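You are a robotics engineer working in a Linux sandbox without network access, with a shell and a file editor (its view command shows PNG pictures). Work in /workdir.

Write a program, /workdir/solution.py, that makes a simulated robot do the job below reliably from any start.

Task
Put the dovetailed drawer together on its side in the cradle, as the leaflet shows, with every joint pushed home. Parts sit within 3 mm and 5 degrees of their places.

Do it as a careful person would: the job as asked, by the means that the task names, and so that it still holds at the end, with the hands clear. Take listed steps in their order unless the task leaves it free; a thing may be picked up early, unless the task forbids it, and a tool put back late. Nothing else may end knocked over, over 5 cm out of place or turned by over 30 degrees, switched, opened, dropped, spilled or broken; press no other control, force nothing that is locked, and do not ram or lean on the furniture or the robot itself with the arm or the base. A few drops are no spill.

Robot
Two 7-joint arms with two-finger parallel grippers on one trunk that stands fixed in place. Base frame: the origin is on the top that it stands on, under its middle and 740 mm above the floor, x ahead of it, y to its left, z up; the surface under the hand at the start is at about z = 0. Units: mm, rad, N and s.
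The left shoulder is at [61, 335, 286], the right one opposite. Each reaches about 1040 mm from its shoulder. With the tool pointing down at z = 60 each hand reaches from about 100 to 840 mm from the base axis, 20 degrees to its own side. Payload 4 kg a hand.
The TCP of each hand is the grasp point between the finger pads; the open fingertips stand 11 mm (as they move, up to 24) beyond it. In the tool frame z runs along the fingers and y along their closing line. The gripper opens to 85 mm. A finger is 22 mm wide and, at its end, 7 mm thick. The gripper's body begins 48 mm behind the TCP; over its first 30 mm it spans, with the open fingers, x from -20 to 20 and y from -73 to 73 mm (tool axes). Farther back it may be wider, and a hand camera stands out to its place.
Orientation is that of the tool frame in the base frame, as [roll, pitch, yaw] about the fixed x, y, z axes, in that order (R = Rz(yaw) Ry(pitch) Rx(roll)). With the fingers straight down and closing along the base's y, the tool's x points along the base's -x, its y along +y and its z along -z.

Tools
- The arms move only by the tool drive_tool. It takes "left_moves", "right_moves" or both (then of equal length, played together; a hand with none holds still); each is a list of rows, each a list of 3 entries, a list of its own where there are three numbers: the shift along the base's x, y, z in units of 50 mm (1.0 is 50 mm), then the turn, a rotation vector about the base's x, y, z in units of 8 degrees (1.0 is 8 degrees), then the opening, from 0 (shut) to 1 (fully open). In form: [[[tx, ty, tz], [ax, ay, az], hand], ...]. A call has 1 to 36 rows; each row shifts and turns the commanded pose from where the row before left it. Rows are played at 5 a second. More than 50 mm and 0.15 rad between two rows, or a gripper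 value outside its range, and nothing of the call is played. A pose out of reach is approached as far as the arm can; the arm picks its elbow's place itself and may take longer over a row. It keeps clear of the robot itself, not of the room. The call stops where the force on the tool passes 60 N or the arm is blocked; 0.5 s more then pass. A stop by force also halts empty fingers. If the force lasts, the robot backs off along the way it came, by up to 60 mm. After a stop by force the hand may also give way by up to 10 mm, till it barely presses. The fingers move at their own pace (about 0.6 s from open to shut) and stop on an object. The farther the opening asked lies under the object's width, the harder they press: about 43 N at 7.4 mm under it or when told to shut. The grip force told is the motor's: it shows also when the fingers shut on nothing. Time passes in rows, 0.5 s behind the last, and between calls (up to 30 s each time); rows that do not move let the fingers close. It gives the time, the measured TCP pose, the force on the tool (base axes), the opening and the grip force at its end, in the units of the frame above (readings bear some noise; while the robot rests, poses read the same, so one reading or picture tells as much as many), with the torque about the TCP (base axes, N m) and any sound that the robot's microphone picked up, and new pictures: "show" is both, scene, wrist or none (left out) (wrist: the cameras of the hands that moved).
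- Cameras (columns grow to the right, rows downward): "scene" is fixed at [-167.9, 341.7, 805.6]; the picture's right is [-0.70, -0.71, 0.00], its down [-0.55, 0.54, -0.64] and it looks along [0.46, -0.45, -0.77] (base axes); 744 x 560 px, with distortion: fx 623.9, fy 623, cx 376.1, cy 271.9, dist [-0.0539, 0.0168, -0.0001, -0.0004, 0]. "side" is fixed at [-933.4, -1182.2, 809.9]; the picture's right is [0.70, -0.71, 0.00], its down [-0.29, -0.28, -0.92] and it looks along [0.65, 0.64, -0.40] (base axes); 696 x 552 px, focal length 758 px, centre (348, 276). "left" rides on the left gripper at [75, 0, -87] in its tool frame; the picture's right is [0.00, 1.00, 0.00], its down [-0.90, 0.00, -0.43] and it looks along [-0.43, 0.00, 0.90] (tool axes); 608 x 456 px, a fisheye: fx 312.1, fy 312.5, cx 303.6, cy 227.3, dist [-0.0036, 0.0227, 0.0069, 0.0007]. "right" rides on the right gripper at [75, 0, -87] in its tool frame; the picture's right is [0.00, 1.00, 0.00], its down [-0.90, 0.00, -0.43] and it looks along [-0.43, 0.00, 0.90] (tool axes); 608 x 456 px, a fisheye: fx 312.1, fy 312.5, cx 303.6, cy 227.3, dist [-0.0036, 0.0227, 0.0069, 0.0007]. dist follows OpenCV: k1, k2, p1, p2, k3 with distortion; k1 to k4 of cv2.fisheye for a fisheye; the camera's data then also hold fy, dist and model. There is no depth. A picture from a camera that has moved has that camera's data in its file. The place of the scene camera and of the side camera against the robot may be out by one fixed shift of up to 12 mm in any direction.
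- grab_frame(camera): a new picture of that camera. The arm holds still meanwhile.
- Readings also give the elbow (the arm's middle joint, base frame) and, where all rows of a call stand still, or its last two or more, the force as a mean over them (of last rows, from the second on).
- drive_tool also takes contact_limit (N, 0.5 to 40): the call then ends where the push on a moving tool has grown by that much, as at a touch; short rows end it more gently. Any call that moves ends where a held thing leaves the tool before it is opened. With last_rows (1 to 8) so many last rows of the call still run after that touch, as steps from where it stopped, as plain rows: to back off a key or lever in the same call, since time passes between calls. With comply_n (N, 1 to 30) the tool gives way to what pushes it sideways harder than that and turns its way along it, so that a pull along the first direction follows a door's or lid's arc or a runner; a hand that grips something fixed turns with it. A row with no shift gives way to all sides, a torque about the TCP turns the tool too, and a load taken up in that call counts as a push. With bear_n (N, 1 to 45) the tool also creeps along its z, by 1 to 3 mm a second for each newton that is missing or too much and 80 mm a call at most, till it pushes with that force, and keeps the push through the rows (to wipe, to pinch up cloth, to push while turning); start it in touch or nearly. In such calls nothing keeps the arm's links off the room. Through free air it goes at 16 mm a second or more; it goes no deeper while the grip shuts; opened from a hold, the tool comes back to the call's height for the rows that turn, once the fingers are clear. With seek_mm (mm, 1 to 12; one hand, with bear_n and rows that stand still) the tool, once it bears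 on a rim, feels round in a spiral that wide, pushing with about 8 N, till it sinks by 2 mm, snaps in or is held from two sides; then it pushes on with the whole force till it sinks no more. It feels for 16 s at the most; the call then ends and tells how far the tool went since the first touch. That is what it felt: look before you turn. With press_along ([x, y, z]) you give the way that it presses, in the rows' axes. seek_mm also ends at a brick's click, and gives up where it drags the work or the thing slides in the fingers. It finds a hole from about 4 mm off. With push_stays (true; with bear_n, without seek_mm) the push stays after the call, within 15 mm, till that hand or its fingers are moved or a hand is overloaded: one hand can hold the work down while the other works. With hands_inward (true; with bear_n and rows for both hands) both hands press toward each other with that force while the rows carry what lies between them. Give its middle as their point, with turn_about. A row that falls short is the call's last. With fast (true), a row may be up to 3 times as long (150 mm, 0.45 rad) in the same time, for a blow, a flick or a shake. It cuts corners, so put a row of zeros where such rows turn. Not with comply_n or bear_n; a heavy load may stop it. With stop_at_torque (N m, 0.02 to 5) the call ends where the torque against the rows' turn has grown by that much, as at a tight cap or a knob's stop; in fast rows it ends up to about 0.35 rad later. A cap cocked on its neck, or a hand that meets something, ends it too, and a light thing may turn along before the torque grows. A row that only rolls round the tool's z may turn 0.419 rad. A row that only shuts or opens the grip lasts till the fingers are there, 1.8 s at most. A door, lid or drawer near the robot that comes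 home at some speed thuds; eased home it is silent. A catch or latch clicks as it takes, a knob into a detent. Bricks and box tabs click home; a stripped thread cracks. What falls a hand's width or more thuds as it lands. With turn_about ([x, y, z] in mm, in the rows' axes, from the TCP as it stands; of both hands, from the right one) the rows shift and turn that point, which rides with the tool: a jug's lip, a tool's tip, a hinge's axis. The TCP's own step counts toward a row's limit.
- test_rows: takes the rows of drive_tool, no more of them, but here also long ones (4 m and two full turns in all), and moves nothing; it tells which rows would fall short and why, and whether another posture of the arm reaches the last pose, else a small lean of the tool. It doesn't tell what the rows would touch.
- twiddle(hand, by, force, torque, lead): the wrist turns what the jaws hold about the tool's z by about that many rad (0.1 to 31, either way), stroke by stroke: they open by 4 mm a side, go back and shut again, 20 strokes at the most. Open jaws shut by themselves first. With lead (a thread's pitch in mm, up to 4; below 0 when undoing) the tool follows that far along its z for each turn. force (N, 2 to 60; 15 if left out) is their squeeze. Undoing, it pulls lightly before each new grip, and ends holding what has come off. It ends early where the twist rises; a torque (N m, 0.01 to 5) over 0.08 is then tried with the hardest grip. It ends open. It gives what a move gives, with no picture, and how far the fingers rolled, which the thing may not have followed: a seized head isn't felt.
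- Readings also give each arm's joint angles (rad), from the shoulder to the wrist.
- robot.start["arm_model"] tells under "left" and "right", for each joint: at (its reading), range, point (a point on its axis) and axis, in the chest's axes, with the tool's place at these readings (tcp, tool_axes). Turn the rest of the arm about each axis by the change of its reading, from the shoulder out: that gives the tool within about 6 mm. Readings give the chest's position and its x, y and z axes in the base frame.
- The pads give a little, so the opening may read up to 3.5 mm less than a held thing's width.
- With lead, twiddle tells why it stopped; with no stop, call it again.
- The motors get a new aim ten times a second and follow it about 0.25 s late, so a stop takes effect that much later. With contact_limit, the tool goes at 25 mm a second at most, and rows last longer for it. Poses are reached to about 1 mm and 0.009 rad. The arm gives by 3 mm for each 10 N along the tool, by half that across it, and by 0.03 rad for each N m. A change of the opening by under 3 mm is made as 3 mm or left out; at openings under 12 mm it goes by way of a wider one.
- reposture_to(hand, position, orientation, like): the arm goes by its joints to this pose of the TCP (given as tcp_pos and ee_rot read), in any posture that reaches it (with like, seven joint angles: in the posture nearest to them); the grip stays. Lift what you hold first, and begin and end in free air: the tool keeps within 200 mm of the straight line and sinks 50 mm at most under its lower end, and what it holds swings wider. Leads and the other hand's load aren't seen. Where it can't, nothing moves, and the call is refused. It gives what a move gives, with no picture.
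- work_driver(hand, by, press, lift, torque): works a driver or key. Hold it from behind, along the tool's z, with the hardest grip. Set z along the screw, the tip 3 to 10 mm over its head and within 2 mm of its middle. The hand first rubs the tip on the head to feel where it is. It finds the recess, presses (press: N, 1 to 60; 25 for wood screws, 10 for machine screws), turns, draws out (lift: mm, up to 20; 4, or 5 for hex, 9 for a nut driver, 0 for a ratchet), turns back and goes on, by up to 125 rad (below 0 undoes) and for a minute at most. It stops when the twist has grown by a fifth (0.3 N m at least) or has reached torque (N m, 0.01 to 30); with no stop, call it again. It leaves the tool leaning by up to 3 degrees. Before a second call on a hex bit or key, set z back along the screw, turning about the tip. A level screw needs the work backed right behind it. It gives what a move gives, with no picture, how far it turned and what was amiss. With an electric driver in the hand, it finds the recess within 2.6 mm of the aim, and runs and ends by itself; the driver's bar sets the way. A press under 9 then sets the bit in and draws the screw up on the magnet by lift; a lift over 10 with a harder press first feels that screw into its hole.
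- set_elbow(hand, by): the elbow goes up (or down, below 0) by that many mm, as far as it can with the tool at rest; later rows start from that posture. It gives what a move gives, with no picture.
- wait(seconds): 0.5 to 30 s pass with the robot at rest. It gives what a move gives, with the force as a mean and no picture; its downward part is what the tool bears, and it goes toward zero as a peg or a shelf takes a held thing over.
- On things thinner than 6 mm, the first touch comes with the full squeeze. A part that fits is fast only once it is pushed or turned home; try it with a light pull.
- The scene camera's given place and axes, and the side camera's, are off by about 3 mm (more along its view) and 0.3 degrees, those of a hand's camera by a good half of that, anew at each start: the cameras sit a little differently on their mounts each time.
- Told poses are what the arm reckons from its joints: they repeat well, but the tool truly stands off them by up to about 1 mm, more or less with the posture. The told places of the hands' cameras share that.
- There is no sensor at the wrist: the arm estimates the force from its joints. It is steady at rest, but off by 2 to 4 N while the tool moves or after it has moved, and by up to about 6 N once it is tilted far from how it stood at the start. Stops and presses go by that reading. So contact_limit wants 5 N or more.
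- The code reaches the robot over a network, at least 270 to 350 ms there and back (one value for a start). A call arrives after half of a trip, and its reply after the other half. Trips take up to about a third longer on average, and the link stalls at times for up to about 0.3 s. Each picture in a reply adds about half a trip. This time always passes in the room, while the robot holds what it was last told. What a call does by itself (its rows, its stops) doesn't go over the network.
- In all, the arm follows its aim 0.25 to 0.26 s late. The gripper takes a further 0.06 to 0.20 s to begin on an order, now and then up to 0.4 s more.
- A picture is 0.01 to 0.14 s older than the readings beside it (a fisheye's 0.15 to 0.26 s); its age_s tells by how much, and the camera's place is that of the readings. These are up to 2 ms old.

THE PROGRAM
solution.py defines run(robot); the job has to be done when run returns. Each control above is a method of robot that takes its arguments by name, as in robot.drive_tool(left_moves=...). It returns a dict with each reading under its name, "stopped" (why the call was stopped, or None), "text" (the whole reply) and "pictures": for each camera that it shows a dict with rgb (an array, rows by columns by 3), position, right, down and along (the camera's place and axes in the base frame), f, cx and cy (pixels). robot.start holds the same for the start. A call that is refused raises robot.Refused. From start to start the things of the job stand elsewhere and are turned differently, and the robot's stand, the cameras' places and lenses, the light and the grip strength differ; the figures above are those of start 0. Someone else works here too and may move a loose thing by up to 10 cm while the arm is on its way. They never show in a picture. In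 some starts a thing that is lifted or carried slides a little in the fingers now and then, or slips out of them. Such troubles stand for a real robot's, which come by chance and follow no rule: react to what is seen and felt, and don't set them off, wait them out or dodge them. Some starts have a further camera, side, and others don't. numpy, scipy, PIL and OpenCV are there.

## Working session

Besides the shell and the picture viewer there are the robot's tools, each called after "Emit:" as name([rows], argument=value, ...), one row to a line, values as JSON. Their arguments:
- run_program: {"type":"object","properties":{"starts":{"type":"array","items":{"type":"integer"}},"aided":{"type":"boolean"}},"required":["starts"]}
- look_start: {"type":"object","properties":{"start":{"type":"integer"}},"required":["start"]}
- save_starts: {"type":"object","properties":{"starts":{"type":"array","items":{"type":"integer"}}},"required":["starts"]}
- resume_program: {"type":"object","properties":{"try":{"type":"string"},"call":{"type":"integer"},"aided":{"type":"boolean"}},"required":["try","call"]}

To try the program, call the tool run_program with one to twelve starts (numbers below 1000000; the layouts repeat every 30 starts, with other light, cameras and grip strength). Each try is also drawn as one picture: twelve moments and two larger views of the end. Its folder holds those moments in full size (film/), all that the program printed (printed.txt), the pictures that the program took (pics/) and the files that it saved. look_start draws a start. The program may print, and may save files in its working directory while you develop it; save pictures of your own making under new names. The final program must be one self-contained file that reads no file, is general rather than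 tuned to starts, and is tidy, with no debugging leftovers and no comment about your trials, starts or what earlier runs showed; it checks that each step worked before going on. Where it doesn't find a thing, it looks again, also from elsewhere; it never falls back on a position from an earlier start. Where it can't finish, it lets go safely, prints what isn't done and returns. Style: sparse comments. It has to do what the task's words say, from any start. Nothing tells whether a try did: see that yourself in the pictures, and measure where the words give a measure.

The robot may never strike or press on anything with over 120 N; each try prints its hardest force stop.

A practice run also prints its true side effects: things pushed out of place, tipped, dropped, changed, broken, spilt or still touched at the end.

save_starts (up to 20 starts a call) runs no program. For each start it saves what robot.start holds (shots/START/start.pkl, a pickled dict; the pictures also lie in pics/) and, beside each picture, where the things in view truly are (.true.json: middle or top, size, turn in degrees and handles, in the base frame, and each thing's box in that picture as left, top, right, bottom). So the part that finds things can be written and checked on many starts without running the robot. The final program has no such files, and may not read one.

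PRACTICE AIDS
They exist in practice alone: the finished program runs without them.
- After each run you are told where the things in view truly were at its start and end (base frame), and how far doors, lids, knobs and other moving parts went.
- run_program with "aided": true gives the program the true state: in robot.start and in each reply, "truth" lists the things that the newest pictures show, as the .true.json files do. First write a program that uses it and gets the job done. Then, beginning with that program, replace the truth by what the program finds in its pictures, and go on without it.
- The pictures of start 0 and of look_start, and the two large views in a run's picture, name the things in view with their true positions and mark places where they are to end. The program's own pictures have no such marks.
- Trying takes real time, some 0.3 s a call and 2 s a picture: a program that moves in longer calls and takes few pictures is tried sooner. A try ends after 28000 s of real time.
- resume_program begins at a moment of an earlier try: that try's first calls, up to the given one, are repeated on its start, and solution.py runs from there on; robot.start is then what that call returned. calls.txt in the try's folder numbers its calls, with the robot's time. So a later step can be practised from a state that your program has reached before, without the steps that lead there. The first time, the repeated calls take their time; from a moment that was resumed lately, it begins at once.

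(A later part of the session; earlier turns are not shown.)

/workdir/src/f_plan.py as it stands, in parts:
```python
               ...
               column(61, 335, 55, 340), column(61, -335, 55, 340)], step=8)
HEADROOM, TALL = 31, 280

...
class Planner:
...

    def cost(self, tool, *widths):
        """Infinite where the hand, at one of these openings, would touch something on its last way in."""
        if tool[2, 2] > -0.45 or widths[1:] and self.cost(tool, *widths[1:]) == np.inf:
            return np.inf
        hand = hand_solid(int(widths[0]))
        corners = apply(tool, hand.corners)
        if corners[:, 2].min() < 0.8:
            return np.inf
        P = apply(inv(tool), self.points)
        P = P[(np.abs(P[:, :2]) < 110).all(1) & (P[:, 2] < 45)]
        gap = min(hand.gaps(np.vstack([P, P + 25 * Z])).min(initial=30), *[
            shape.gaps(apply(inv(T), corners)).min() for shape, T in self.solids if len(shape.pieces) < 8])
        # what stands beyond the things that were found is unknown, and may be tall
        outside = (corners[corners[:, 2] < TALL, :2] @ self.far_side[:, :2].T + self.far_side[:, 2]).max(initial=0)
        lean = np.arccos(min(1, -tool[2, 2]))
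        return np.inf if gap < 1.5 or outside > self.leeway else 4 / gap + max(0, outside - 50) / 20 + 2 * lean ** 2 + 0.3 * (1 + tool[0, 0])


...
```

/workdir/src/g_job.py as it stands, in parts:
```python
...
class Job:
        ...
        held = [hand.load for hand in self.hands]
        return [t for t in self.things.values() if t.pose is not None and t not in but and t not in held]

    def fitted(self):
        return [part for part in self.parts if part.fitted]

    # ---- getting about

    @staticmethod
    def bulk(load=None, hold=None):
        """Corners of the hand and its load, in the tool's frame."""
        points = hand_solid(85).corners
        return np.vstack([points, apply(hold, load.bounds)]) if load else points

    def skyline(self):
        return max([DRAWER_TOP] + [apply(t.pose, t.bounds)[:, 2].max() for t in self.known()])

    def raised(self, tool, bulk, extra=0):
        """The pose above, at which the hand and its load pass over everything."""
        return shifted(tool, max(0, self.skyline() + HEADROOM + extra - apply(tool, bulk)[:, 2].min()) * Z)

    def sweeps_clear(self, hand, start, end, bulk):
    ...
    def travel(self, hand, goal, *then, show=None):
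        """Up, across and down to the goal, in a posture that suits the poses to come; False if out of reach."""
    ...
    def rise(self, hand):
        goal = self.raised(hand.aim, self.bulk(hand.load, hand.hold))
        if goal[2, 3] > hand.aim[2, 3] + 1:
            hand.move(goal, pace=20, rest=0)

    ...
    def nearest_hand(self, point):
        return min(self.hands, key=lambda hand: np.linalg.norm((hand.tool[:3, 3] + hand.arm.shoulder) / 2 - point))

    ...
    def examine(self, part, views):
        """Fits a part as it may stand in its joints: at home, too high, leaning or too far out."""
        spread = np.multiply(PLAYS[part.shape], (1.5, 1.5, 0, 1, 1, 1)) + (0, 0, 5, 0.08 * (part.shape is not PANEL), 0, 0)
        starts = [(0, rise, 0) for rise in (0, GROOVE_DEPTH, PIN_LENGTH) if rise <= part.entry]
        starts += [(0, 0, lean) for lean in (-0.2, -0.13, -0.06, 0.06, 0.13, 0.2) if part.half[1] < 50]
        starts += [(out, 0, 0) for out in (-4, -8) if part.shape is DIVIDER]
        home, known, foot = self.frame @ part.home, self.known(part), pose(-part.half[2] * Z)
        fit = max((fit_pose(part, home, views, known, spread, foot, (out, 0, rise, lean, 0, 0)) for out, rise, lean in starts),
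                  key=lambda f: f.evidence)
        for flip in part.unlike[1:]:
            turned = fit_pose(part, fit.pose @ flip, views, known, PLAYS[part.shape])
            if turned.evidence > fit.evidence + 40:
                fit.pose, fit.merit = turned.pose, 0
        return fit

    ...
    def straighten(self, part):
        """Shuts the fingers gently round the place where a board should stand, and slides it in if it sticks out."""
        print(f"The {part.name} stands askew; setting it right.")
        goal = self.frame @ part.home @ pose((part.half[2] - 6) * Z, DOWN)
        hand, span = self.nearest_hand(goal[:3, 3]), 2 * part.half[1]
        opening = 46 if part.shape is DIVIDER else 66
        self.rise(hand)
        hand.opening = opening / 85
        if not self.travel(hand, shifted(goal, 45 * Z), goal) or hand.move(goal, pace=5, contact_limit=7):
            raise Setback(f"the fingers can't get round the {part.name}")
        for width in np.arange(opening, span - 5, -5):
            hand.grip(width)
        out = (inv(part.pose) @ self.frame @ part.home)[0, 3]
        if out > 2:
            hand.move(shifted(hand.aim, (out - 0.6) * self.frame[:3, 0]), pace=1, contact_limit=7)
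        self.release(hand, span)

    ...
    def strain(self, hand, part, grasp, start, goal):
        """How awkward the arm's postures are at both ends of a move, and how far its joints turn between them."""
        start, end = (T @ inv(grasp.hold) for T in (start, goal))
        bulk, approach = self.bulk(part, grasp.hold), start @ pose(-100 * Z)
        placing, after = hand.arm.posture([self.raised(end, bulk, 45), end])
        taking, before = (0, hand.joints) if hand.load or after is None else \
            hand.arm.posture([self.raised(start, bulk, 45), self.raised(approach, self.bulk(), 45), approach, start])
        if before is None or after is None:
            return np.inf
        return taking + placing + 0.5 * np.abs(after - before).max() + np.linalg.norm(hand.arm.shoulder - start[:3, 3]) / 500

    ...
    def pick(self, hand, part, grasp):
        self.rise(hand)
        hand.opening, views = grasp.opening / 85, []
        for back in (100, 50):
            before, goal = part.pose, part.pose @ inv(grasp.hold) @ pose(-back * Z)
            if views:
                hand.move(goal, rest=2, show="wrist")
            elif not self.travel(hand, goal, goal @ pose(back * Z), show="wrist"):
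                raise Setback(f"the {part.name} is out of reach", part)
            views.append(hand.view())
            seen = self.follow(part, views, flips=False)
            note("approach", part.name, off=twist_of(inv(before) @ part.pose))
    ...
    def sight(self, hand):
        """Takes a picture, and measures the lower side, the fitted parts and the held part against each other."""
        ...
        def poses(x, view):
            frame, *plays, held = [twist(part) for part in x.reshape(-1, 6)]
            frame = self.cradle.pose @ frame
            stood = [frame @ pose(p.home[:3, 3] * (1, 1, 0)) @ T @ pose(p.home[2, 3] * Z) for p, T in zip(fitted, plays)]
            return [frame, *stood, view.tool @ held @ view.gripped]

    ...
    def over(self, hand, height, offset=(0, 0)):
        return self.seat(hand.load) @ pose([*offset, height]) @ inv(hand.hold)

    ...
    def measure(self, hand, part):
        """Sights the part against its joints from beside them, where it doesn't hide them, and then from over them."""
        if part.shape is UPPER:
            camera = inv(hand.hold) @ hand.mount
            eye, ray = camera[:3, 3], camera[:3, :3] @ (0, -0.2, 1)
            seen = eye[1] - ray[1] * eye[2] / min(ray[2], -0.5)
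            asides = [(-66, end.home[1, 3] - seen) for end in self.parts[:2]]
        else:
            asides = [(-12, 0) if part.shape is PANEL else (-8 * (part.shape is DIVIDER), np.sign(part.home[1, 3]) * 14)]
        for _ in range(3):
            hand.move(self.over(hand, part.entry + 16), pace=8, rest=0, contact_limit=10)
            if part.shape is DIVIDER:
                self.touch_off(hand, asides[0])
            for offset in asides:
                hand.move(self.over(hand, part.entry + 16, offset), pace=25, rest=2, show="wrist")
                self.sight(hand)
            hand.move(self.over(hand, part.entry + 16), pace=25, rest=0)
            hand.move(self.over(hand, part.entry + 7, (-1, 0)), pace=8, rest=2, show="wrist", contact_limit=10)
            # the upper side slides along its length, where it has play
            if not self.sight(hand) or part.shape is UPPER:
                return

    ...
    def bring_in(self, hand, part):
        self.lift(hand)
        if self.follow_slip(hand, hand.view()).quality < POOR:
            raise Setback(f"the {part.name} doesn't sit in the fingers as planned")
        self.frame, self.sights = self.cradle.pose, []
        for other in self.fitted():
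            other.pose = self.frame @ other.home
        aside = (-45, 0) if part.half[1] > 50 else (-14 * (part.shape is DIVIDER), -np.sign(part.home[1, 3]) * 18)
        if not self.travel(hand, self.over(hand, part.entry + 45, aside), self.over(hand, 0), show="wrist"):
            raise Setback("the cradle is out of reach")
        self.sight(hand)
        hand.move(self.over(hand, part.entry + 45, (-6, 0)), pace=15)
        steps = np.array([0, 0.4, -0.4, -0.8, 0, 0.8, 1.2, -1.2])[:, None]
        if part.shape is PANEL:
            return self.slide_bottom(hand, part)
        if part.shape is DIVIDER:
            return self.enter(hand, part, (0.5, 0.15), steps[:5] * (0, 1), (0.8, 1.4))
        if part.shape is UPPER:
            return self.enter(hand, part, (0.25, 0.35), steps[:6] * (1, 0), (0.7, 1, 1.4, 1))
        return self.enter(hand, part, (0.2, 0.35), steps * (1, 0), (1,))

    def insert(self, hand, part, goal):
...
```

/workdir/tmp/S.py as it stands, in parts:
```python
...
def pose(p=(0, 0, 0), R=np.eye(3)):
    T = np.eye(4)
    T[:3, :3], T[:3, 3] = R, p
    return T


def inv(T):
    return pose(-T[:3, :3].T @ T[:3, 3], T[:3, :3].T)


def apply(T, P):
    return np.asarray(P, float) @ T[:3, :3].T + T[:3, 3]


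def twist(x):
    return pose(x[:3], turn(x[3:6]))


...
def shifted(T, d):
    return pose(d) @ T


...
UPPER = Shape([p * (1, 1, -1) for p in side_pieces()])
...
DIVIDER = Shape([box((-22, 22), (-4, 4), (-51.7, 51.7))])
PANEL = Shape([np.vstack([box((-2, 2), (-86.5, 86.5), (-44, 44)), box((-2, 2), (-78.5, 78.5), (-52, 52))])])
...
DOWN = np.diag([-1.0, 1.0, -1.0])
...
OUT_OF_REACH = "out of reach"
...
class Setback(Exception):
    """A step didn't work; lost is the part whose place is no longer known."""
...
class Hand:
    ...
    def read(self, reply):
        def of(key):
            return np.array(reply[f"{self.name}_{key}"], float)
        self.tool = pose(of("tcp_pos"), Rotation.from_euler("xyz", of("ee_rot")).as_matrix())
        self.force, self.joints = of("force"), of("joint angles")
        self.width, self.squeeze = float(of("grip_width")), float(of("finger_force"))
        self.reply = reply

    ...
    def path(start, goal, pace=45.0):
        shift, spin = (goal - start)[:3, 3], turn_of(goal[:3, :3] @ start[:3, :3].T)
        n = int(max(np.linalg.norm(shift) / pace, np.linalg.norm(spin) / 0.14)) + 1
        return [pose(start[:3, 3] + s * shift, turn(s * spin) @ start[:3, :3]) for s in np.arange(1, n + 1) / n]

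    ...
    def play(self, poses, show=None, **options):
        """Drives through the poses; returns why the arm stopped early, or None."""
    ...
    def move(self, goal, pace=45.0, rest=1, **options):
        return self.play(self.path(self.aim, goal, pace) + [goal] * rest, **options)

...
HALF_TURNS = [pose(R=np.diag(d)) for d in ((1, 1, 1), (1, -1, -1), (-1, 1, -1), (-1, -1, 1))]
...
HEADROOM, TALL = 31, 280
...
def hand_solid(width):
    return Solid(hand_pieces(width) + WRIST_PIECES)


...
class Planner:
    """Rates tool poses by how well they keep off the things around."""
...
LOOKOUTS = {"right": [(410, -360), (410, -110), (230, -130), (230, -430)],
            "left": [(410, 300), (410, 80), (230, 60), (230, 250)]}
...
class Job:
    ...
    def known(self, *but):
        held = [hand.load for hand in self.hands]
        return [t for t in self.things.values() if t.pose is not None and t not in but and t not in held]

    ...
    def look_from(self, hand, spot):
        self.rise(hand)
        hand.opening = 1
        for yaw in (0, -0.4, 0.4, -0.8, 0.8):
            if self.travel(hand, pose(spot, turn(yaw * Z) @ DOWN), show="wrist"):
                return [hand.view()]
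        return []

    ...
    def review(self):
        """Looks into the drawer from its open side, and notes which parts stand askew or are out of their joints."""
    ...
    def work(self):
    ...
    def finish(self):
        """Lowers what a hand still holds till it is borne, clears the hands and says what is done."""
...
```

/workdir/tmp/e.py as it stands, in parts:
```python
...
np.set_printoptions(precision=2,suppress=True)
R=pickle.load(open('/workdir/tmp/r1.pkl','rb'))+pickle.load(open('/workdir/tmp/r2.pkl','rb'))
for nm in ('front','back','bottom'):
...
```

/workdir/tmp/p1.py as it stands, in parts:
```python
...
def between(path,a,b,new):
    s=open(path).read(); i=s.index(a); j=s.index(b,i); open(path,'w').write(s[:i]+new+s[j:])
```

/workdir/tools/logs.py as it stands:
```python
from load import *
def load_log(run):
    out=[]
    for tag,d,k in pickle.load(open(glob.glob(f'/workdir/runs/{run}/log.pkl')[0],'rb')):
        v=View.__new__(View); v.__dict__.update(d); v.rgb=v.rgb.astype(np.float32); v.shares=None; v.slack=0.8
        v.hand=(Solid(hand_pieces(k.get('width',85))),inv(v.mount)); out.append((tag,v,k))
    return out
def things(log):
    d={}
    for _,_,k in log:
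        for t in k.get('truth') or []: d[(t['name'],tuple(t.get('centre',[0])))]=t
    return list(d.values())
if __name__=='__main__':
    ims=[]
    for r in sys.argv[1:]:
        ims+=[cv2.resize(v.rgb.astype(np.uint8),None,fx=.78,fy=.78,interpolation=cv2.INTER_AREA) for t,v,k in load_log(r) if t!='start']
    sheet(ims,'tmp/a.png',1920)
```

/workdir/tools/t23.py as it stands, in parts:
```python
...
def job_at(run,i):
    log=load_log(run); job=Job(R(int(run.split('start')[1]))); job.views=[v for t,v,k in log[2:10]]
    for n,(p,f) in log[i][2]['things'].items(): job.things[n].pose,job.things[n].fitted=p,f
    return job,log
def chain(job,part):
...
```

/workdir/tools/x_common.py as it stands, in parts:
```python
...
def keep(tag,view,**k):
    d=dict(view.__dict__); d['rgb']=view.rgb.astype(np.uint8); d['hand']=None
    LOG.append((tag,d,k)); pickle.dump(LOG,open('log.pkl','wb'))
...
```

View /workdir/runs/046_start264/film.png

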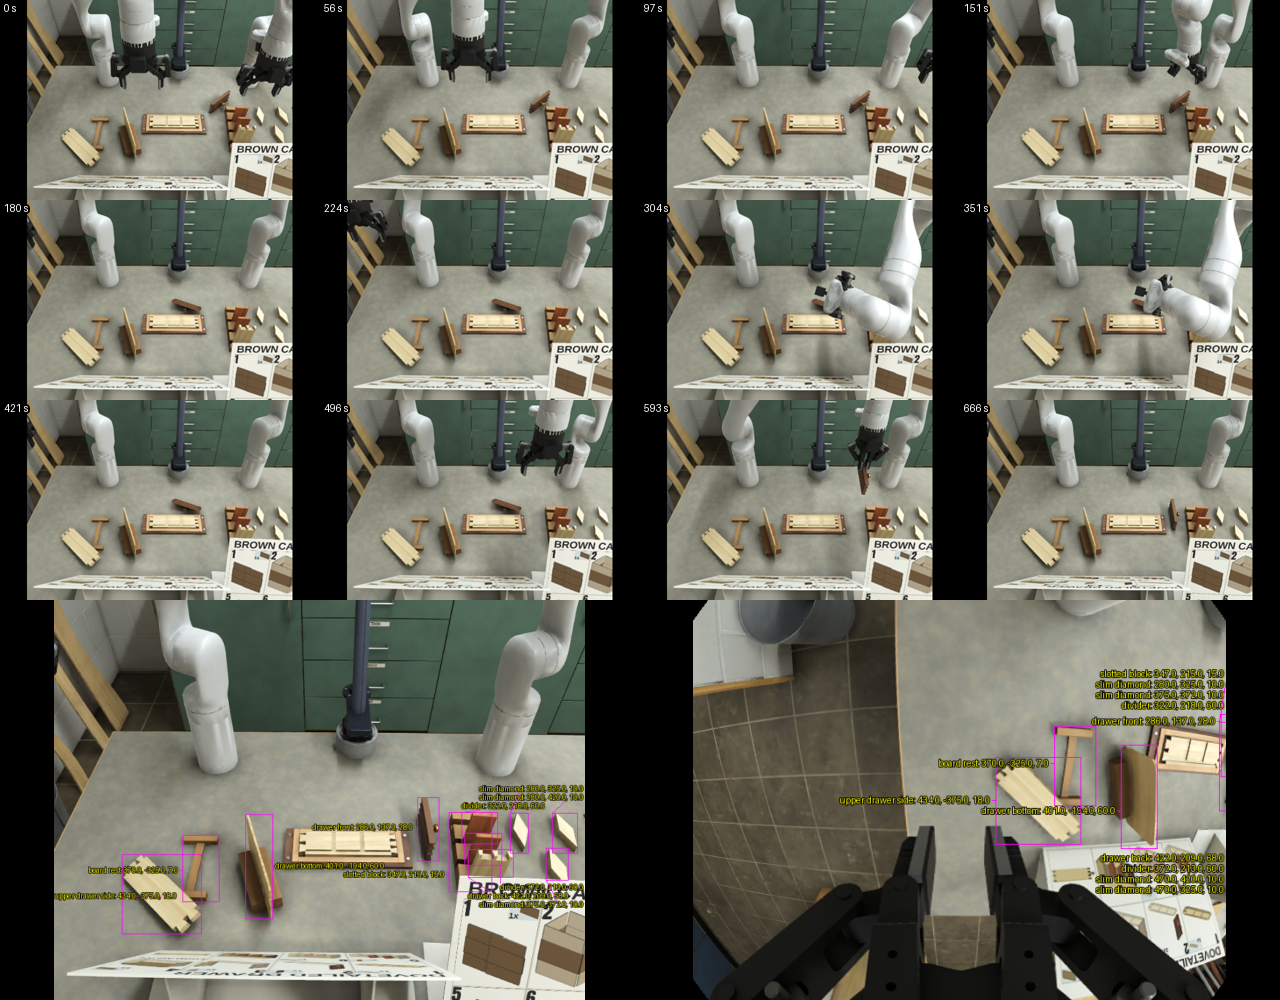

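```bash
cd /workdir; export OMP_NUM_THREADS=1 OPENBLAS_NUM_THREADS=1; cat > tools/t53.py <<'E'
from t23 import *
job,log=job_at('046_start264',22); part=job.things['front']; part.pose=twist(np.array([232.11,24.74,22.09,-1.627,-.225,-.869]))
pl=Planner(part,job.known(part),0)
tool=twist(np.array([258.5,12.99,46.26,.484,.945,1.276]))@pose(R=DOWN)
for back in (0,50,100):
    T=tool@pose(-back*Z); c=apply(T,hand_solid(34).corners)
    print(back,'wrist',apply(T,-job.hands[1].arm.lengths[2]*Z),'outside',(c[c[:,2]<TALL,:2]@pl.far_side[:,:2].T+pl.far_side[:,2]).max(), c[c[:,2]<TALL,0].max())
print(job.hands[1].arm.lengths, pl.far_side)
import re
S_=[]
for f in sorted(glob.glob('runs/0[2-9]*/notes.txt')):
    L=open(f).read().split('\n'); cur=None
    for l in L:
        m=re.search(r' grip (.*?) width=(\S+)',l)
        if m: cur=[f.split('/')[1],m.group(1),[]]; S_.append(cur)
        if cur and ' slip ' in l and 'moved=True' in l: cur[2].append(float(re.search(r'bx=\[\s*(\S+)',l).group(1)))
        if cur and 'slipped out' in l: cur[2].append('OUT')
        if cur and 'FORCED' in l: cur[2].append('F')
for n in ('front','back','bottom','divider'): print(n,[[round(x,1) if x not in('OUT','F') else x for x in c[2]] for c in S_ if n in c[1] and c[2] and 'F' not in c[2]])
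E
python tools/t53.py; grep -A22 "plan upper" runs/040_start209/notes.txt | grep -E "plan|grip|slip|SETB|accept upper" | cut -c1-190
```

```text
0 wrist [509.54  70.61 217.87] outside 81.84735959019486 553.658181532374
50 wrist [550.1   79.92 245.59] outside 123.19684403346128 594.214131806282
100 wrist [590.65  89.22 273.31] outside 164.5463284767277 634.7700820801902
[420.84 314.43 309.5 ] [[   0.99    0.11 -475.27]
 [   0.95   -0.32 -589.36]
 [   0.91   -0.4  -601.34]
 [   0.74   -0.67 -601.63]
 [   0.61   -0.79 -603.28]]
front [[-2.6], [-0.1], [-3.5, -1.5, 0.3], ['OUT'], ['OUT'], [4.3, 7.3, 3.3, 8.0], [5.3], [4.5], [3.6], [5.4], ['OUT'], [3.2], [14.8], [-0.1], [22.6], [0.1], [3.9], [3.1], ['OUT'], [1.4], ['OUT'], ['OUT'], [5.3], [4.1], [2.4, 14.5, 2.1], [6.9], [5.9], [6.8], [4.5, 5.6], [7.8, 6.1], [4.7, 4.8], ['OUT'], ['OUT'], ['OUT'], ['OUT'], ['OUT'], [8.2], [5.6], [9.8], ['OUT'], [-1.8], [3.8], [6.1, 6.3], ['OUT'], ['OUT'], [5.2], [2.6], [5.0]]
back [['OUT'], [-0.2], ['OUT'], [-0.6], [6.5, 5.5], [2.4, 0.6], [11.9, 7.7], [5.0], [1.8], [5.5, 13.3], [11.1], [4.4], [2.3], [5.4, 6.3], [2.1], [3.1, 11.3, 4.5], [4.3, 4.2], [1.7], [3.3], [6.3, 6.9], [5.2], [2.4], ['OUT'], [1.0], [6.7, 6.7]]
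bottom [[2.0], ['OUT'], [1.7], [20.0], [2.7], [18.8], [4.5], [6.5], [9.5], [4.3]]
divider [[-5.7], [-4.5], [6.9], ['OUT'], [7.7], [1.6], [7.8], [7.3], [5.3], [0.2, 13.5], [10.9], [2.1], [9.1], [1.2], [4.1], [0.5], [9.7], [5.3, 11.4]]
#178 v52 plan upper side hand=right span=56.00 direct=True start=[427.80 -397.69 22.84 | 40 -111 1470] end=[318.20 19.35 129.06 | -1 -6 -1571]
#182 v53 accept upper side ok=True fit=q0.91 c0.81 m0.91 n363 pose=[429.16 -397.48 17.39 | -57 -155 3037]
#183 v54 accept upper side ok=True fit=q0.89 c0.88 m0.89 n718 pose=[428.52 -397.33 17.03 | -47 -154 3038]
#186 v54 grip upper side width=55.60 squeeze=29.60 force=[-1.  -1.9  0.3]
#188 v55 slip upper side firm=q0.74 n228 x=[ 0.17 -0.32 -2.98] best=q0.74 n228 bx=[ 0.17 -0.32 -2.98] moved=False
#194 v56 slip upper side firm=q0.15 n227 x=[-0.58  0.17  1.15] best=q0.78 n244 bx=[ 11.07   0.92 -14.41] moved=True
#196 v56 SETBACK the upper side slipped out of the fingers 
#217 v67 plan upper side hand=left span=56.00 direct=True start=[321.88 18.68 138.92 | 3 3 1581] end=[318.30 19.58 126.65 | -6 1 1571]
#219 v68 accept upper side ok=True fit=q0.90 c0.97 m0.90 n371 pose=[322.00 18.88 135.42 | 1 -6 9]
#220 v69 accept upper side ok=True fit=q0.89 c0.96 m0.89 n748 pose=[321.90 18.92 135.35 | -1 -5 9]
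#223 v69 grip upper side width=55.60 squeeze=29.80 force=[-0.2  0.8  1.4]
#225 v70 slip upper side firm=q0.73 n199 x=[-0.01 -0.48 -0.98] best=q0.73 n199 bx=[-0.01 -0.48 -0.98] moved=False
#226 v70 SETBACK the upper side slipped out of the fingers 
#248 v81 accept upper side ok=True fit=q0.89 c0.86 m0.89 n1718 pose=[321.46 19.18 135.66 | 1 7 13]
#248 v81 plan upper side hand=left span=56.00 direct=True start=[321.48 19.18 139.03 | 6 5 1584] end=[318.30 19.58 126.65 | -6 1 1571]
#250 v82 accept upper side ok=True fit=q0.91 c0.97 m0.91 n372 pose=[322.13 18.89 135.27 | -1 4 11]
#251 v83 accept upper side ok=True fit=q0.90 c0.97 m0.90 n748 pose=[321.84 19.14 135.39 | -2 1 12]
#254 v83 grip upper side width=55.60 squeeze=29.90 force=[-0.5  0.9  0.9]
#256 v84 slip upper side firm=q0.69 n199 x=[-0.06 -0.56  0.26] best=q0.69 n199 bx=[-0.06 -0.56  0.26] moved=False
#257 v85 slip upper side firm=q0.69 n199 x=[-0.07 -0.61  2.11] best=q0.69 n199 bx=[-0.07 -0.61  2.11] moved=False
#260 v86 slip upper side firm=q0.78 n199 x=[-0.04  0.01 -0.88] best=q0.78 n199 bx=[-0.04  0.01 -0.88] moved=False
#261 v87 slip upper side firm=q0.79 n199 x=[-0.11  0.02 -1.85] best=q0.79 n199 bx=[-0.11  0.02 -1.85] moved=False
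#263 v88 slip upper side firm=q0.78 n199 x=[ 0.05  0.03 -0.66] best=q0.78 n199 bx=[ 0.05  0.03 -0.66] moved=False
```

```bash
cd /workdir; export OMP_NUM_THREADS=1 OPENBLAS_NUM_THREADS=1; for r in 261 266; do echo == $r; awk '/FORCED/{p=1} p' runs/046_start$r/notes.txt | grep -E "plan|SETB|FORCED|met |grip|down|review (first|second)|accept (first|second|upper)" | sed 's/\.[0-9][0-9]\([] ]\)/\1/g' | cut -c1-150 | head -34; done; ls tools; head -20 tools/t37.py
```

```text
== 261
#183 v51 FORCED upper side at=[-34 -40 82 | 0 0 -0] d=[13 37  0.  ]
#185 v51 SETBACK the upper side slipped out of the fingers 
#208 v62 accept upper side ok=True fit=q0 c0 m0 n3250 pose=[173 -25 14 | 641 2954 45]
#211 v64 review first divider fit=q0 c0 m0 n385 off=[-1 0 1 | -250 -2 1] ok=False leans=True
#211 v64 review second divider fit=q0 c0 m0 n393 off=[-0 -0 0 | -3 -2 -1] ok=True leans=False
#211 v64 plan first divider hand=left span=8 direct=False start=[263 25 127 | -251 -0 1] end=[406 8 112 | -0 -0 0]
#217 v65 accept first divider ok=False fit=q0 c0 m0 n165 pose=[261 12 72 | -267 2 20]
#217 v65 SETBACK the first divider isn't where it was seen 
#238 v76 accept upper side ok=True fit=q0 c0 m0 n3203 pose=[172 -26 14 | 635 2951 47]
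#238 v76 accept first divider ok=True fit=q0 c0 m0 n757 pose=[264 15 72 | -8 535 3089]
#238 v76 plan first divider hand=right span=8 direct=False start=[237 15 72 | -337 -523 84] end=[382 -180 51 | -410 -410 -1532]
#242 v77 accept first divider ok=True fit=q0 c0 m0 n162 pose=[260 16 72 | -8 -530 -3080]
#243 v78 accept first divider ok=True fit=q0 c0 m0 n320 pose=[261 15 70 | 8 -532 -3091]
#246 v78 grip first divider width=8 squeeze=25 force=[-1.4  3.5 -1.1]
#252 v79 down first divider off=[0 0 4 | 1 2 1] f=[-0.2  0.9  0.8]
#260 v82 accept first divider ok=True fit=q0 c0 m0 n529 pose=[382 -210 51 | -1 0 1572]
#262 v84 review second divider fit=q0 c0 m0 n393 off=[-0 -0 -0 | -4 -1 1] ok=True leans=False
#262 v84 plan first divider hand=right span=8 direct=True start=[382 -210 93 | -0 -1 -1570] end=[264 -3 111 | -2 1 3]
#264 v85 accept first divider ok=True fit=q0 c0 m0 n159 pose=[381 -209 51 | 1 5 1568]
#265 v86 accept first divider ok=True fit=q0 c0 m0 n318 pose=[381 -209 51 | -1 4 1567]
#268 v86 grip first divider width=8 squeeze=26 force=[0.9 2.4 0.8]
#291 v92 review first divider fit=q0 c0 m0 n390 off=[-0 0 1 | -1 -1 1] ok=True leans=False
#291 v92 review second divider fit=q0 c0 m0 n392 off=[-0 -0 -0 | -2 -2 0] ok=True leans=False
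#291 v92 plan upper side hand=right span=56 direct=False start=[160 -50 25 | -365 350 1094] end=[405 -171 68 | -815 -815 -1412]
#293 v93 accept upper side ok=True fit=q0 c0 m0 n753 pose=[172 -25 14 | 640 2945 40]
#294 v94 accept upper side ok=True fit=q0 c0 m0 n1338 pose=[172 -25 14 | 641 2943 49]
#297 v94 grip upper side width=55 squeeze=25 force=[ 0.2 -0.1  2.6]
#304 v95 down upper side off=[-0 -0 -0 | -5 2 4] f=[ 0.8 -1.2 -1.7]
#319 v98 accept upper side ok=True fit=q0 c0 m0 n1571 pose=[406 -183 95 | 1570 -3 -4]
#323 v100 review first divider fit=q0 c0 m0 n391 off=[-1 0 -0 | -4 -2 2] ok=True leans=False
#323 v100 review second divider fit=q0 c0 m0 n393 off=[-0 -0 -1 | -4 -1 2] ok=True leans=False
#323 v100 plan upper side hand=right span=56 direct=True start=[406 -187 95 | 813 -815 1408] end=[270 -30 128 | -412 412 1534]
#327 v101 accept upper side ok=True fit=q0 c0 m0 n391 pose=[406 -184 95 | 1574 -7 -8]
#328 v102 accept upper side ok=True fit=q0 c0 m0 n640 pose=[406 -184 95 | 1581 -6 -6]
== 266
#179 v51 FORCED upper side at=[-4 -53 73 | -0 0 0] d=[  0. -10.   0.]
#181 v51 SETBACK the upper side slipped out of the fingers 
#204 v62 accept upper side ok=True fit=q0 c0 m0 n1882 pose=[265 -25 133 | -63 3 -3]
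#204 v62 plan upper side hand=right span=56 direct=True start=[265 -25 136 | -52 -47 -1573] end=[268 19 126 | 0 -4 -1572]
#206 v63 accept upper side ok=True fit=q0 c0 m0 n356 pose=[265 -25 133 | -55 2 -3]
#207 v64 accept upper side ok=True fit=q0 c0 m0 n725 pose=[265 -25 133 | -57 3 -2]
#210 v64 grip upper side width=55 squeeze=20 force=[1.3 0.8 2.1]
#212 v64 FORCED upper side at=[-27 -30 59 | 0 -0 0] d=[13 37  0.  ]
#214 v64 SETBACK the upper side slipped out of the fingers 
#234 v75 accept upper side ok=True fit=q0 c0 m0 n3212 pose=[126 24 7 | 721 -3053 3]
#236 v77 review first divider fit=q0 c0 m0 n382 off=[-2 -0 0 | -269 -1 -3] ok=False leans=True
#236 v77 review second divider fit=q0 c0 m0 n393 off=[-1 -0 -0 | -3 -2 -2] ok=True leans=False
#236 v77 plan first divider hand=left span=8 direct=False start=[261 76 126 | -4 424 3107] end=[382 -64 112 | -0 -0 1047]
#238 v78 accept first divider ok=True fit=q0 c0 m0 n104 pose=[257 63 56 | -347 46 -12]
#239 v79 accept first divider ok=True fit=q0 c0 m0 n160 pose=[260 63 62 | -356 -2 -18]
#241 v79 met first divider off=[-0 0 -37 | 0 -6 2] f=[ 0.1  3.1 -1. ] text=stopped in row 3 (left hand): the force on the tool changed by as much as w
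#242 v79 SETBACK the fingers met something on their way to the first divider 
#264 v90 accept upper side ok=True fit=q0 c0 m0 n2909 pose=[127 24 7 | 720 -3051 1]
#264 v90 accept first divider ok=True fit=q0 c0 m0 n611 pose=[264 65 66 | -374 3 -13]
#264 v90 SETBACK there is no way to take hold of the first divider 
#286 v101 accept upper side ok=True fit=q0 c0 m0 n3153 pose=[126 24 7 | 719 -3047 6]
#286 v101 accept first divider ok=True fit=q0 c0 m0 n722 pose=[262 65 66 | -374 -4 -20]
#286 v101 SETBACK there is no way to take hold of the first divider 
#308 v112 accept upper side ok=True fit=q0 c0 m0 n3188 pose=[126 24 6 | 720 -3054 2]
#308 v112 accept first divider ok=True fit=q0 c0 m0 n674 pose=[263 65 66 | -378 7 -11]
#308 v112 SETBACK there is no way to take hold of the first divider 
#329 v123 accept upper side ok=True fit=q0 c0 m0 n3035 pose=[126 24 6 | 721 -3053 1]
#329 v123 accept first divider ok=True fit=q0 c0 m0 n648 pose=[264 65 66 | -374 -0 -15]
#329 v123 SETBACK there is no way to take hold of the first divider 
#350 v134 accept upper side ok=True fit=q0 c0 m0 n2757 pose=[126 24 7 | 720 -3051 -0]
#350 v134 accept first divider ok=True fit=q0 c0 m0 n570 pose=[264 65 66 | -373 2 -17]
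#350 v134 SETBACK there is no way to take hold of the first divider 
#371 v145 accept upper side ok=True fit=q0 c0 m0 n2805 pose=[127 24 7 | 720 -3049 2]
#371 v145 accept first divider ok=True fit=q0 c0 m0 n552 pose=[264 65 66 | -373 1 -27]
b.sh
base.py
bd.sh
cam.py
dbg.py
dump.py
e1.py
e2.py
e3.py
e4.py
e5.py
e6.py
final.py
list.py
load.py
logs.py
mont.py
n.sh
ov.py
resume.py
slides.py
t1.py
t10.py
t11.py
t12.py
t13.py
t14.py
t15.py
t16.py
t17.py
t18.py
t2.py
t20.py
t21.py
t22.py
t23.py
t24.py
t25.py
t26.py
t27.py
t28.py
t29.py
t3.py
t30.py
t31.py
t32.py
t33.py
t34.py
t35.py
t36.py
t37.py
t38.py
t4.py
t5.py
t50.py
t51.py
t52.py
t53.py
t6.py
t7.py
t8.py
t9.py
tr.py
x1.py
x2.py
x3.py
x_common.py
x_debug.py
x_drop.py
x_drop2.py
zoom.py
# every resting attitude of a part: is there a chain of moves home?
from t23 import *
job,log=job_at(sys.argv[1],int(sys.argv[2])); part=job.things[sys.argv[3]]; at=eval(sys.argv[4])
for r in eval(sys.argv[5]):
  for yaw in eval(sys.argv[6]):
    R=turn(yaw*DEG*Z)@turn(np.array(r)*DEG); part.pose=pose([*at,-(part.shape.corners@R.T)[:,2].min()],R)
    print(r,yaw,flush=True); chain(job,part)
```

View /workdir/runs/046_start261/film/11_2308s.png

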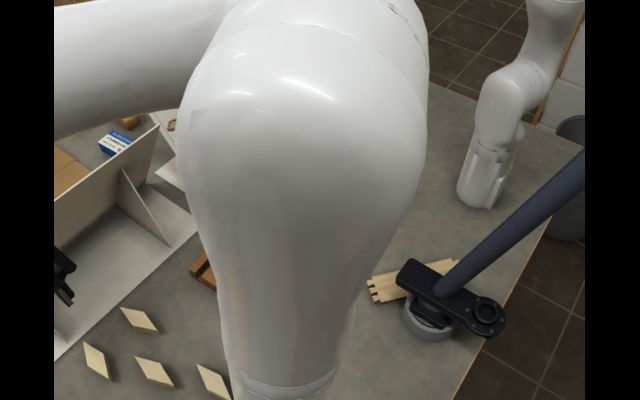

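```bash
cd /workdir; export OMP_NUM_THREADS=1 OPENBLAS_NUM_THREADS=1; cat > tools/t54.py <<'E'
# the chain of moves for every part on every layout
from t23 import *
import io,contextlib as cl
runs={}
for f in sorted(glob.glob('runs/0[3-9]*/log.pkl')):
    r=f.split('/')[1]
    if ' plan front' in ''.join(open(f.replace('log.pkl','notes.txt')).readlines()[:30]) and 'accept cradle' in open(f.replace('log.pkl','notes.txt')).read()[:1500]: runs[int(r.split('start')[1])%30]=r
for n in sorted(runs)[int(sys.argv[1])::2]:
    job,log=job_at(runs[n],10); out=[]
    for part in job.parts:
        s=io.StringIO()
        with cl.redirect_stdout(s): ok=part.pose is not None and chain(job,part)
        L=s.getvalue().strip().split('\n')
        out.append(('' if ok else 'FAIL')+'+'.join(l.split()[0][0]+(l.split()[2][4:] if 'cost' in l else '') for l in L if l))
        part.pose,part.fitted=job.cradle.pose@part.home,True
    print(n,runs[n],*out,flush=True)
E
(python tools/t54.py 0 > tmp/before0.txt &  python tools/t54.py 1 > tmp/before1.txt; wait) ; cat > tmp/p3.py <<'E'
import sys; sys.path.insert(0,'/workdir/tmp'); from p1 import *
f='/workdir/src/f_plan.py'; g='/workdir/src/g_job.py'
sub(f,'''        outside = (corners[corners[:, 2] < TALL, :2] @ self''','''        swept = np.vstack([corners, corners - APPROACH * tool[:3, 2]])
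        outside = (swept[swept[:, 2] < TALL, :2] @ self''')
sub(f,"HEADROOM, TALL = 31, 280","HEADROOM, TALL, APPROACH = 31, 280, 100")
sub(g,"start @ pose(-100 * Z)","start @ pose(-APPROACH * Z)")
sub(g,"for back in (100, 50):","for back in (APPROACH, APPROACH / 2):")
sub(g,'''    @staticmethod
    def drive(hand, poses, show=None):
        """False if the poses are out of reach."""
        stopped = hand.play(poses, show)
        if stopped and stopped != OUT_OF_REACH:
''','''    def drive(self, hand, poses, show=None):
        """False if the poses are out of reach."""
        stopped = hand.play(poses, show)
        if stopped and stopped != OUT_OF_REACH:
            for each in self.hands:
                each.arm.barred += [poses[-1], poses[-1] @ HALF_TURNS[3]]
''')
sub(g,'''        aside = (-45, 0) if part.half[1] > 50 else (-14 * (part.shape is DIVIDER), -np.sign(part.home[1, 3]) * 18)
''','''        # the upper side keeps beside the drawer while it is high enough to do harm by falling
        aside = {UPPER: (-85, 0), PANEL: (-45, 0)}.get(part.shape, (-14 * (part.shape is DIVIDER), -np.sign(part.home[1, 3]) * 18))
''')
sub(g,'''        hand.move(self.over(hand, part.entry + 45, (-6, 0)), pace=15)
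''','''        hand.move(self.over(hand, part.entry + 22, aside) if part.shape is UPPER else self.over(hand, part.entry + 45, (-6, 0)), pace=15)
''')
sub(g,'''            for offset in asides:
                hand.move(self.over(hand, part.entry + 16, offset), pace=25, rest=2, show="wrist")
                self.sight(hand)
            hand.move(self.over(hand, part.entry + 16), pace=25, rest=0)
''','''            for x, y in asides:
                hand.move(self.over(hand, part.entry + 16, (x, 0)), pace=25, rest=0)
                hand.move(self.over(hand, part.entry + 16, (x, y)), pace=25, rest=2, show="wrist")
                self.sight(hand)
            hand.move(self.over(hand, part.entry + 16, (x, 0)), pace=25, rest=0)
            hand.move(self.over(hand, part.entry + 16), pace=25, rest=0)
''')
sub(g,'''for lean in (-0.2, -0.13, -0.06, 0.06, 0.13, 0.2) if part.half[1] < 50]''','''for lean in np.linspace(-0.39, 0.39, 13) if part.half[1] < 50]''')
between(g,'''        goal = self.frame @ part.home @ pose((part.half[2] - 6) * Z, DOWN)''','''        for width in np.arange(opening''','''        home, span, opening = self.frame @ part.home, 2 * part.half[1], 46 if part.shape is DIVIDER else 66
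        goal, top = home @ pose((part.half[2] - 3) * Z, DOWN), apply(inv(home) @ part.pose, part.half[2] * Z)[1]
        # one that leans far over is first brought up by the finger behind it
        first = shifted(goal, np.sign(top) * max(0, abs(top) + 2 - (opening - span) / 2) * home[:3, 1])
        hand = self.nearest_hand(goal[:3, 3])
        self.rise(hand)
        hand.opening = opening / 85
        if not self.travel(hand, shifted(first, 45 * Z), goal) or any(hand.move(T, pace=4, contact_limit=7) for T in (first, goal)):
            part.fitted = False
            raise Setback(f"the fingers can't get round the {part.name}", part)
''')
sub(g,"out = (inv(part.pose) @ self.frame @ part.home)[0, 3]","out = (inv(part.pose) @ home)[0, 3]")
sub(g,"(out - 0.6) * self.frame[:3, 0]","(out - 0.6) * home[:3, 0]")
E
python tmp/p3.py;  (python tools/t54.py 0 > tmp/after0.txt &  python tools/t54.py 1 > tmp/after1.txt; wait); sort -n tmp/before?.txt > tmp/b.txt; sort -n tmp/after?.txt > tmp/c.txt; wc -l tmp/b.txt; diff tmp/b.txt tmp/c.txt; grep -c FAIL tmp/c.txt; cat tmp/c.txt
```

```text
30 tmp/b.txt
1c1
< 0 040_start210 l0.0 l0.0 r0.0 l0.0 l0.0 r5.1
---
> 0 040_start210 l0.0 l0.0 r0.0 l0.0 l0.0 r4.6
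3c3
< 2 043_start242 r0.0 l0.0 r0.0 l0.0 l0.0 r4.6
---
> 2 043_start242 r0.0 l0.0 r0.0 l0.0 l0.0 r5.1
16c16
< 15 045_start1005 r6.0+l0.0+r0.0+l0.0 l0.0 r0.0 l0.0 l0.0 r4.1
---
> 15 045_start1005 FAILr6.0+r6.0+r6.0+r6.0 l0.0 r0.0 l0.0 l0.0 FAILn
29c29
< 28 040_start208 r0.0 l0.0 r0.0 l0.0 l0.0 r4.6
---
> 28 040_start208 r0.0 l0.0 r0.0 l0.0 l0.0 r5.5+r4.6
1
0 040_start210 l0.0 l0.0 r0.0 l0.0 l0.0 r4.6
1 041_start211 l0.0 l0.0 l0.0 l0.0 l0.0 l4.1
2 043_start242 r0.0 l0.0 r0.0 l0.0 l0.0 r5.1
3 041_start213 r0.0 r0.0 r0.0 l0.0 l0.0 r3.0
4 041_start214 r0.0 l0.0 r0.0 l0.0 l0.0 r4.2
5 043_start245 r0.0 l0.0 r0.0 l0.0 r0.0 r3.0
6 041_start216 l0.0 l0.0 r0.0 l0.0 l0.0 r4.6
7 041_start217 l0.0 l0.0 r0.0 l0.0 l0.0 r4.1
8 043_start248 l0.0 l0.0 r0.0 l0.0 l0.0 r4.6
9 041_start219 l0.0 l0.0 r0.0 l0.0 l0.0 r4.1
10 041_start220 r0.0 l0.0 r0.0 l0.0 l0.0 r4.2
11 043_start251 r0.0 l0.0 r0.0 l0.0 l0.0 r3.0
12 041_start222 l0.0 l0.0 r0.0 l0.0 l0.0 r4.6
13 045_start1003 l0.0+l0.0+r0.0 l0.0 r0.0 l0.0 r0.0 r3.6
14 037_start194 r0.0 r0.0 r0.0 r0.0 r0.0 r4.6
15 045_start1005 FAILr6.0+r6.0+r6.0+r6.0 l0.0 r0.0 l0.0 l0.0 FAILn
16 045_start1006 r0.0 l0.0 r0.0 l0.0 l0.0 r3.0
17 038_start197 l0.0 l0.0 l0.0 l0.0 l0.0 r4.6
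18 038_start198 r0.0 l0.0 r0.0 l0.0 l0.0 r3.0
19 045_start1009 l0.0 l0.0 r0.0 l0.0 l0.0 r4.1
20 046_start260 l0.0 l0.0 r0.0 r0.0 l0.0 l4.2
21 046_start261 l0.0 l0.0 r0.0 l0.0 l0.0 r4.2
22 046_start262 r0.0 l0.0 r0.0 l0.0 l0.0 r5.1
23 046_start263 l0.0 l0.0 r0.0 l0.0 l0.0 r3.0
24 046_start264 l0.0+r0.0+l0.0 l0.0 r0.0 l0.0 l0.0 r3.6
25 046_start265 l0.0 l0.0 r0.0 l0.0 l0.0 r4.1
26 046_start266 l0.0 l0.0 r0.0 l0.0 l0.0 r4.1
27 046_start267 l0.0 l0.0 r0.0 l0.0 l0.0 r4.6
28 040_start208 r0.0 l0.0 r0.0 l0.0 l0.0 r5.5+r4.6
29 043_start239 l0.0 l0.0 r0.0 l0.0 l0.0 r3.0
```

```bash
cd /workdir; export OMP_NUM_THREADS=1 OPENBLAS_NUM_THREADS=1; cat > tools/t55.py <<'E'
from t23 import *
job,log=job_at('045_start1005',10)
for name in ('front','upper side'):
  for ap in (0,50,100):
    S.APPROACH=ap; part=job.things[name]; keep=part.pose
    if name!='front':
        for p in job.parts[:5]: p.pose,p.fitted=job.cradle.pose@p.home,True
    print(name,ap,keep[:3,3]); chain(job,part); part.pose=keep
pl=Planner(part,job.known(part),0); print(pl.far_side)
E
cat tools/load.py; python tools/t55.py
```

```text
import sys,pickle,time,glob,json; sys.path[:0]=['/workdir/tools','/workdir/tmp']
open('/workdir/tmp/S.py','w').write(''.join(open(f).read() for f in sorted(glob.glob('/workdir/src/*.py'))))
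import S; from S import *; from dbg import *
np.set_printoptions(precision=2,suppress=True,linewidth=200)
S.note=lambda *a,**k:None
front 0 [178.68 -74.37  22.27]
   right span12 cost0.0 [208. -59.  34.] [ 0.03 -0.76 -0.65] -> [196.  80.  46.] [-0. -0. -1.] up [1. 0. 0.] 2.8s
   right span12 cost0.0 [181.  80.  47.] [ 0.5   0.   -0.87] -> [ 206. -265.   44.] [-0.75  0.43 -0.5 ] up [0. 0. 1.] 0.6s
   left span12 cost0.0 [ 190. -256.  110.] [ 0.22 -0.13 -0.97] -> [319.  59. 121.] [ 0.26  0.   -0.97] up [-0.  0.  1.] 0.1s
front 50 [178.68 -74.37  22.27]
   right span12 cost0.0 [208. -59.  34.] [ 0.03 -0.76 -0.65] -> [196.  80.  46.] [-0. -0. -1.] up [1. 0. 0.] 3.4s
   right span12 cost0.0 [181.  80.  47.] [ 0.5   0.   -0.87] -> [ 175. -248.   44.] [-0.43  0.75 -0.5 ] up [0. 0. 1.] 0.6s
   left span12 cost0.0 [ 166. -232.  110.] [ 0.13 -0.22 -0.97] -> [319.  59. 121.] [ 0.26  0.   -0.97] up [-0.  0.  1.] 0.1s
front 100 [178.68 -74.37  22.27]
   right span50 cost6.0 [179. -74.  22.] [ 0.  0. -1.] -> [166.  80.  23.] [ 0.  0. -1.] up [ 0.6 -0.8 -0. ] 12.0s
   right span50 cost6.0 [166.  80.  23.] [ 0.  0. -1.] -> [166.  80.  23.] [ 0.  0. -1.] up [ 0.6 -0.8 -0. ] 4.8s
   right span50 cost6.0 [166.  80.  23.] [ 0.  0. -1.] -> [166.  80.  23.] [ 0.  0. -1.] up [ 0.6 -0.8 -0. ] 4.7s
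   right span50 cost6.0 [166.  80.  23.] [ 0.  0. -1.] -> [166.  80.  23.] [ 0.  0. -1.] up [ 0.6 -0.8 -0. ] 4.6s
upper side 0 [ 402.97 -409.58   15.05]
   right span56 cost4.1 [ 407. -412.   30.] [-0.25  0.16 -0.95] -> [319. -31. 140.] [-0.  0. -1.] up [-0.  0.  1.] 0.2s
upper side 50 [ 402.97 -409.58   15.05]
   right span56 cost5.1 [ 407. -412.   31.] [ 0.05  0.56 -0.83] -> [319. -31. 141.] [-0.    0.5  -0.87] up [-0.  0.  1.] 0.1s
upper side 100 [ 402.97 -409.58   15.05]
  none; takes 0 0.2s
[[   0.98    0.18 -409.09]
 [   0.84   -0.55 -589.68]
 [   0.59    0.81 -358.54]
 [   0.59    0.81 -359.18]]
```

```bash
cd /workdir; export OMP_NUM_THREADS=1 OPENBLAS_NUM_THREADS=1; cat > tmp/p3.py <<'E'
import sys; sys.path.insert(0,'/workdir/tmp'); from p1 import *
f='/workdir/src/f_plan.py'; g='/workdir/src/g_job.py'
between(f,'''        # what stands beyond the things that were found''','''        lean = np.arccos(min(1, -tool''','''        outside = max(self.outside(corners), self.outside(corners - APPROACH * tool[:3, 2]) - 50)
''')
sub(f,'''    def cost(self, tool, *widths):''','''    def outside(self, P):
        """How far points reach beyond the things that were found; what stands there is unknown, and may be tall."""
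        return (P[P[:, 2] < TALL, :2] @ self.far_side[:, :2].T + self.far_side[:, 2]).max(initial=0)

    def cost(self, tool, *widths):''')
E
python tmp/p3.py;  (python tools/t54.py 0 > tmp/after0.txt &  python tools/t54.py 1 > tmp/after1.txt; wait); sort -n tmp/after?.txt > tmp/c.txt; diff tmp/b.txt tmp/c.txt; python tools/t53.py | head -3; grep -n "review" runs/045_start1006/notes.txt | sed -n '/v87/p' | head -1;  python tools/resume.py 045_start1006 85
```

```text
2d1
< 1 041_start211 l0.0 l0.0 l0.0 l0.0 l0.0 l4.1
4d2
< 3 041_start213 r0.0 r0.0 r0.0 l0.0 l0.0 r3.0
6d3
< 5 043_start245 r0.0 l0.0 r0.0 l0.0 r0.0 r3.0
8d4
< 7 041_start217 l0.0 l0.0 r0.0 l0.0 l0.0 r4.1
10d5
< 9 041_start219 l0.0 l0.0 r0.0 l0.0 l0.0 r4.1
12d6
< 11 043_start251 r0.0 l0.0 r0.0 l0.0 l0.0 r3.0
14d7
< 13 045_start1003 l0.0+l0.0+r0.0 l0.0 r0.0 l0.0 r0.0 r3.6
16d8
< 15 045_start1005 r6.0+l0.0+r0.0+l0.0 l0.0 r0.0 l0.0 l0.0 r4.1
18d9
< 17 038_start197 l0.0 l0.0 l0.0 l0.0 l0.0 r4.6
20d10
< 19 045_start1009 l0.0 l0.0 r0.0 l0.0 l0.0 r4.1
22d11
< 21 046_start261 l0.0 l0.0 r0.0 l0.0 l0.0 r4.2
24d12
< 23 046_start263 l0.0 l0.0 r0.0 l0.0 l0.0 r3.0
26d13
< 25 046_start265 l0.0 l0.0 r0.0 l0.0 l0.0 r4.1
28d14
< 27 046_start267 l0.0 l0.0 r0.0 l0.0 l0.0 r4.6
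30d15
< 29 043_start239 l0.0 l0.0 r0.0 l0.0 l0.0 r3.0
0 wrist [509.54  70.61 217.87] outside 81.84735959019486 553.658181532374
50 wrist [550.1   79.92 245.59] outside 123.19684403346128 594.214131806282
100 wrist [590.65  89.22 273.31] outside 164.5463284767277 634.7700820801902
225:#295 v87 review front fit=q0.78 c0.71 m0.76 n656 off=[-0.76 -1.47 0.48 | -4 1 13] ok=True leans=False
call 293 right NoneTraceback (most recent call last):
  File "/workdir/tools/t54.py", line 9, in <module>
    job,log=job_at(runs[n],10); out=[]
            ~~~~~~^^^^^^^^^^^^
  File "/workdir/tools/t23.py", line 6, in job_at
    log=load_log(run); job=Job(R(int(run.split('start')[1]))); job.views=[v for t,v,k in log[2:10]]
  File "/workdir/tools/logs.py", line 5, in load_log
    v=View.__new__(View); v.__dict__.update(d); v.rgb=v.rgb.astype(np.float32); v.shares=None; v.slack=0.8
      ^^^^
NameError: name 'View' is not defined
```

```bash
cd /workdir; export OMP_NUM_THREADS=1 OPENBLAS_NUM_THREADS=1; python tools/t54.py 1 > tmp/after1.txt; sort -n tmp/after?.txt > tmp/c.txt; diff tmp/b.txt tmp/c.txt; cat > tmp/e_rev.py <<'E'

def experiment(job,hand):
    job.things['upper side'].pose=twist(np.array([94.31,-4.75,6.86,.002,.008,-.151]))
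    job.review(); job.views=[v for h in job.hands for x,y in LOOKOUTS[h.name][1:3] for v in job.look_from(h,[x,y,330])]
    job.work(); job.finish()
E
python tools/resume.py 045_start1006 85 tmp/e_rev.py
```

```text
16c16
< 15 045_start1005 r6.0+l0.0+r0.0+l0.0 l0.0 r0.0 l0.0 l0.0 r4.1
---
> 15 045_start1005 FAILr6.0+r6.0+r6.0+r6.0 l0.0 r0.0 l0.0 l0.0 r4.1
call 293 right None
```

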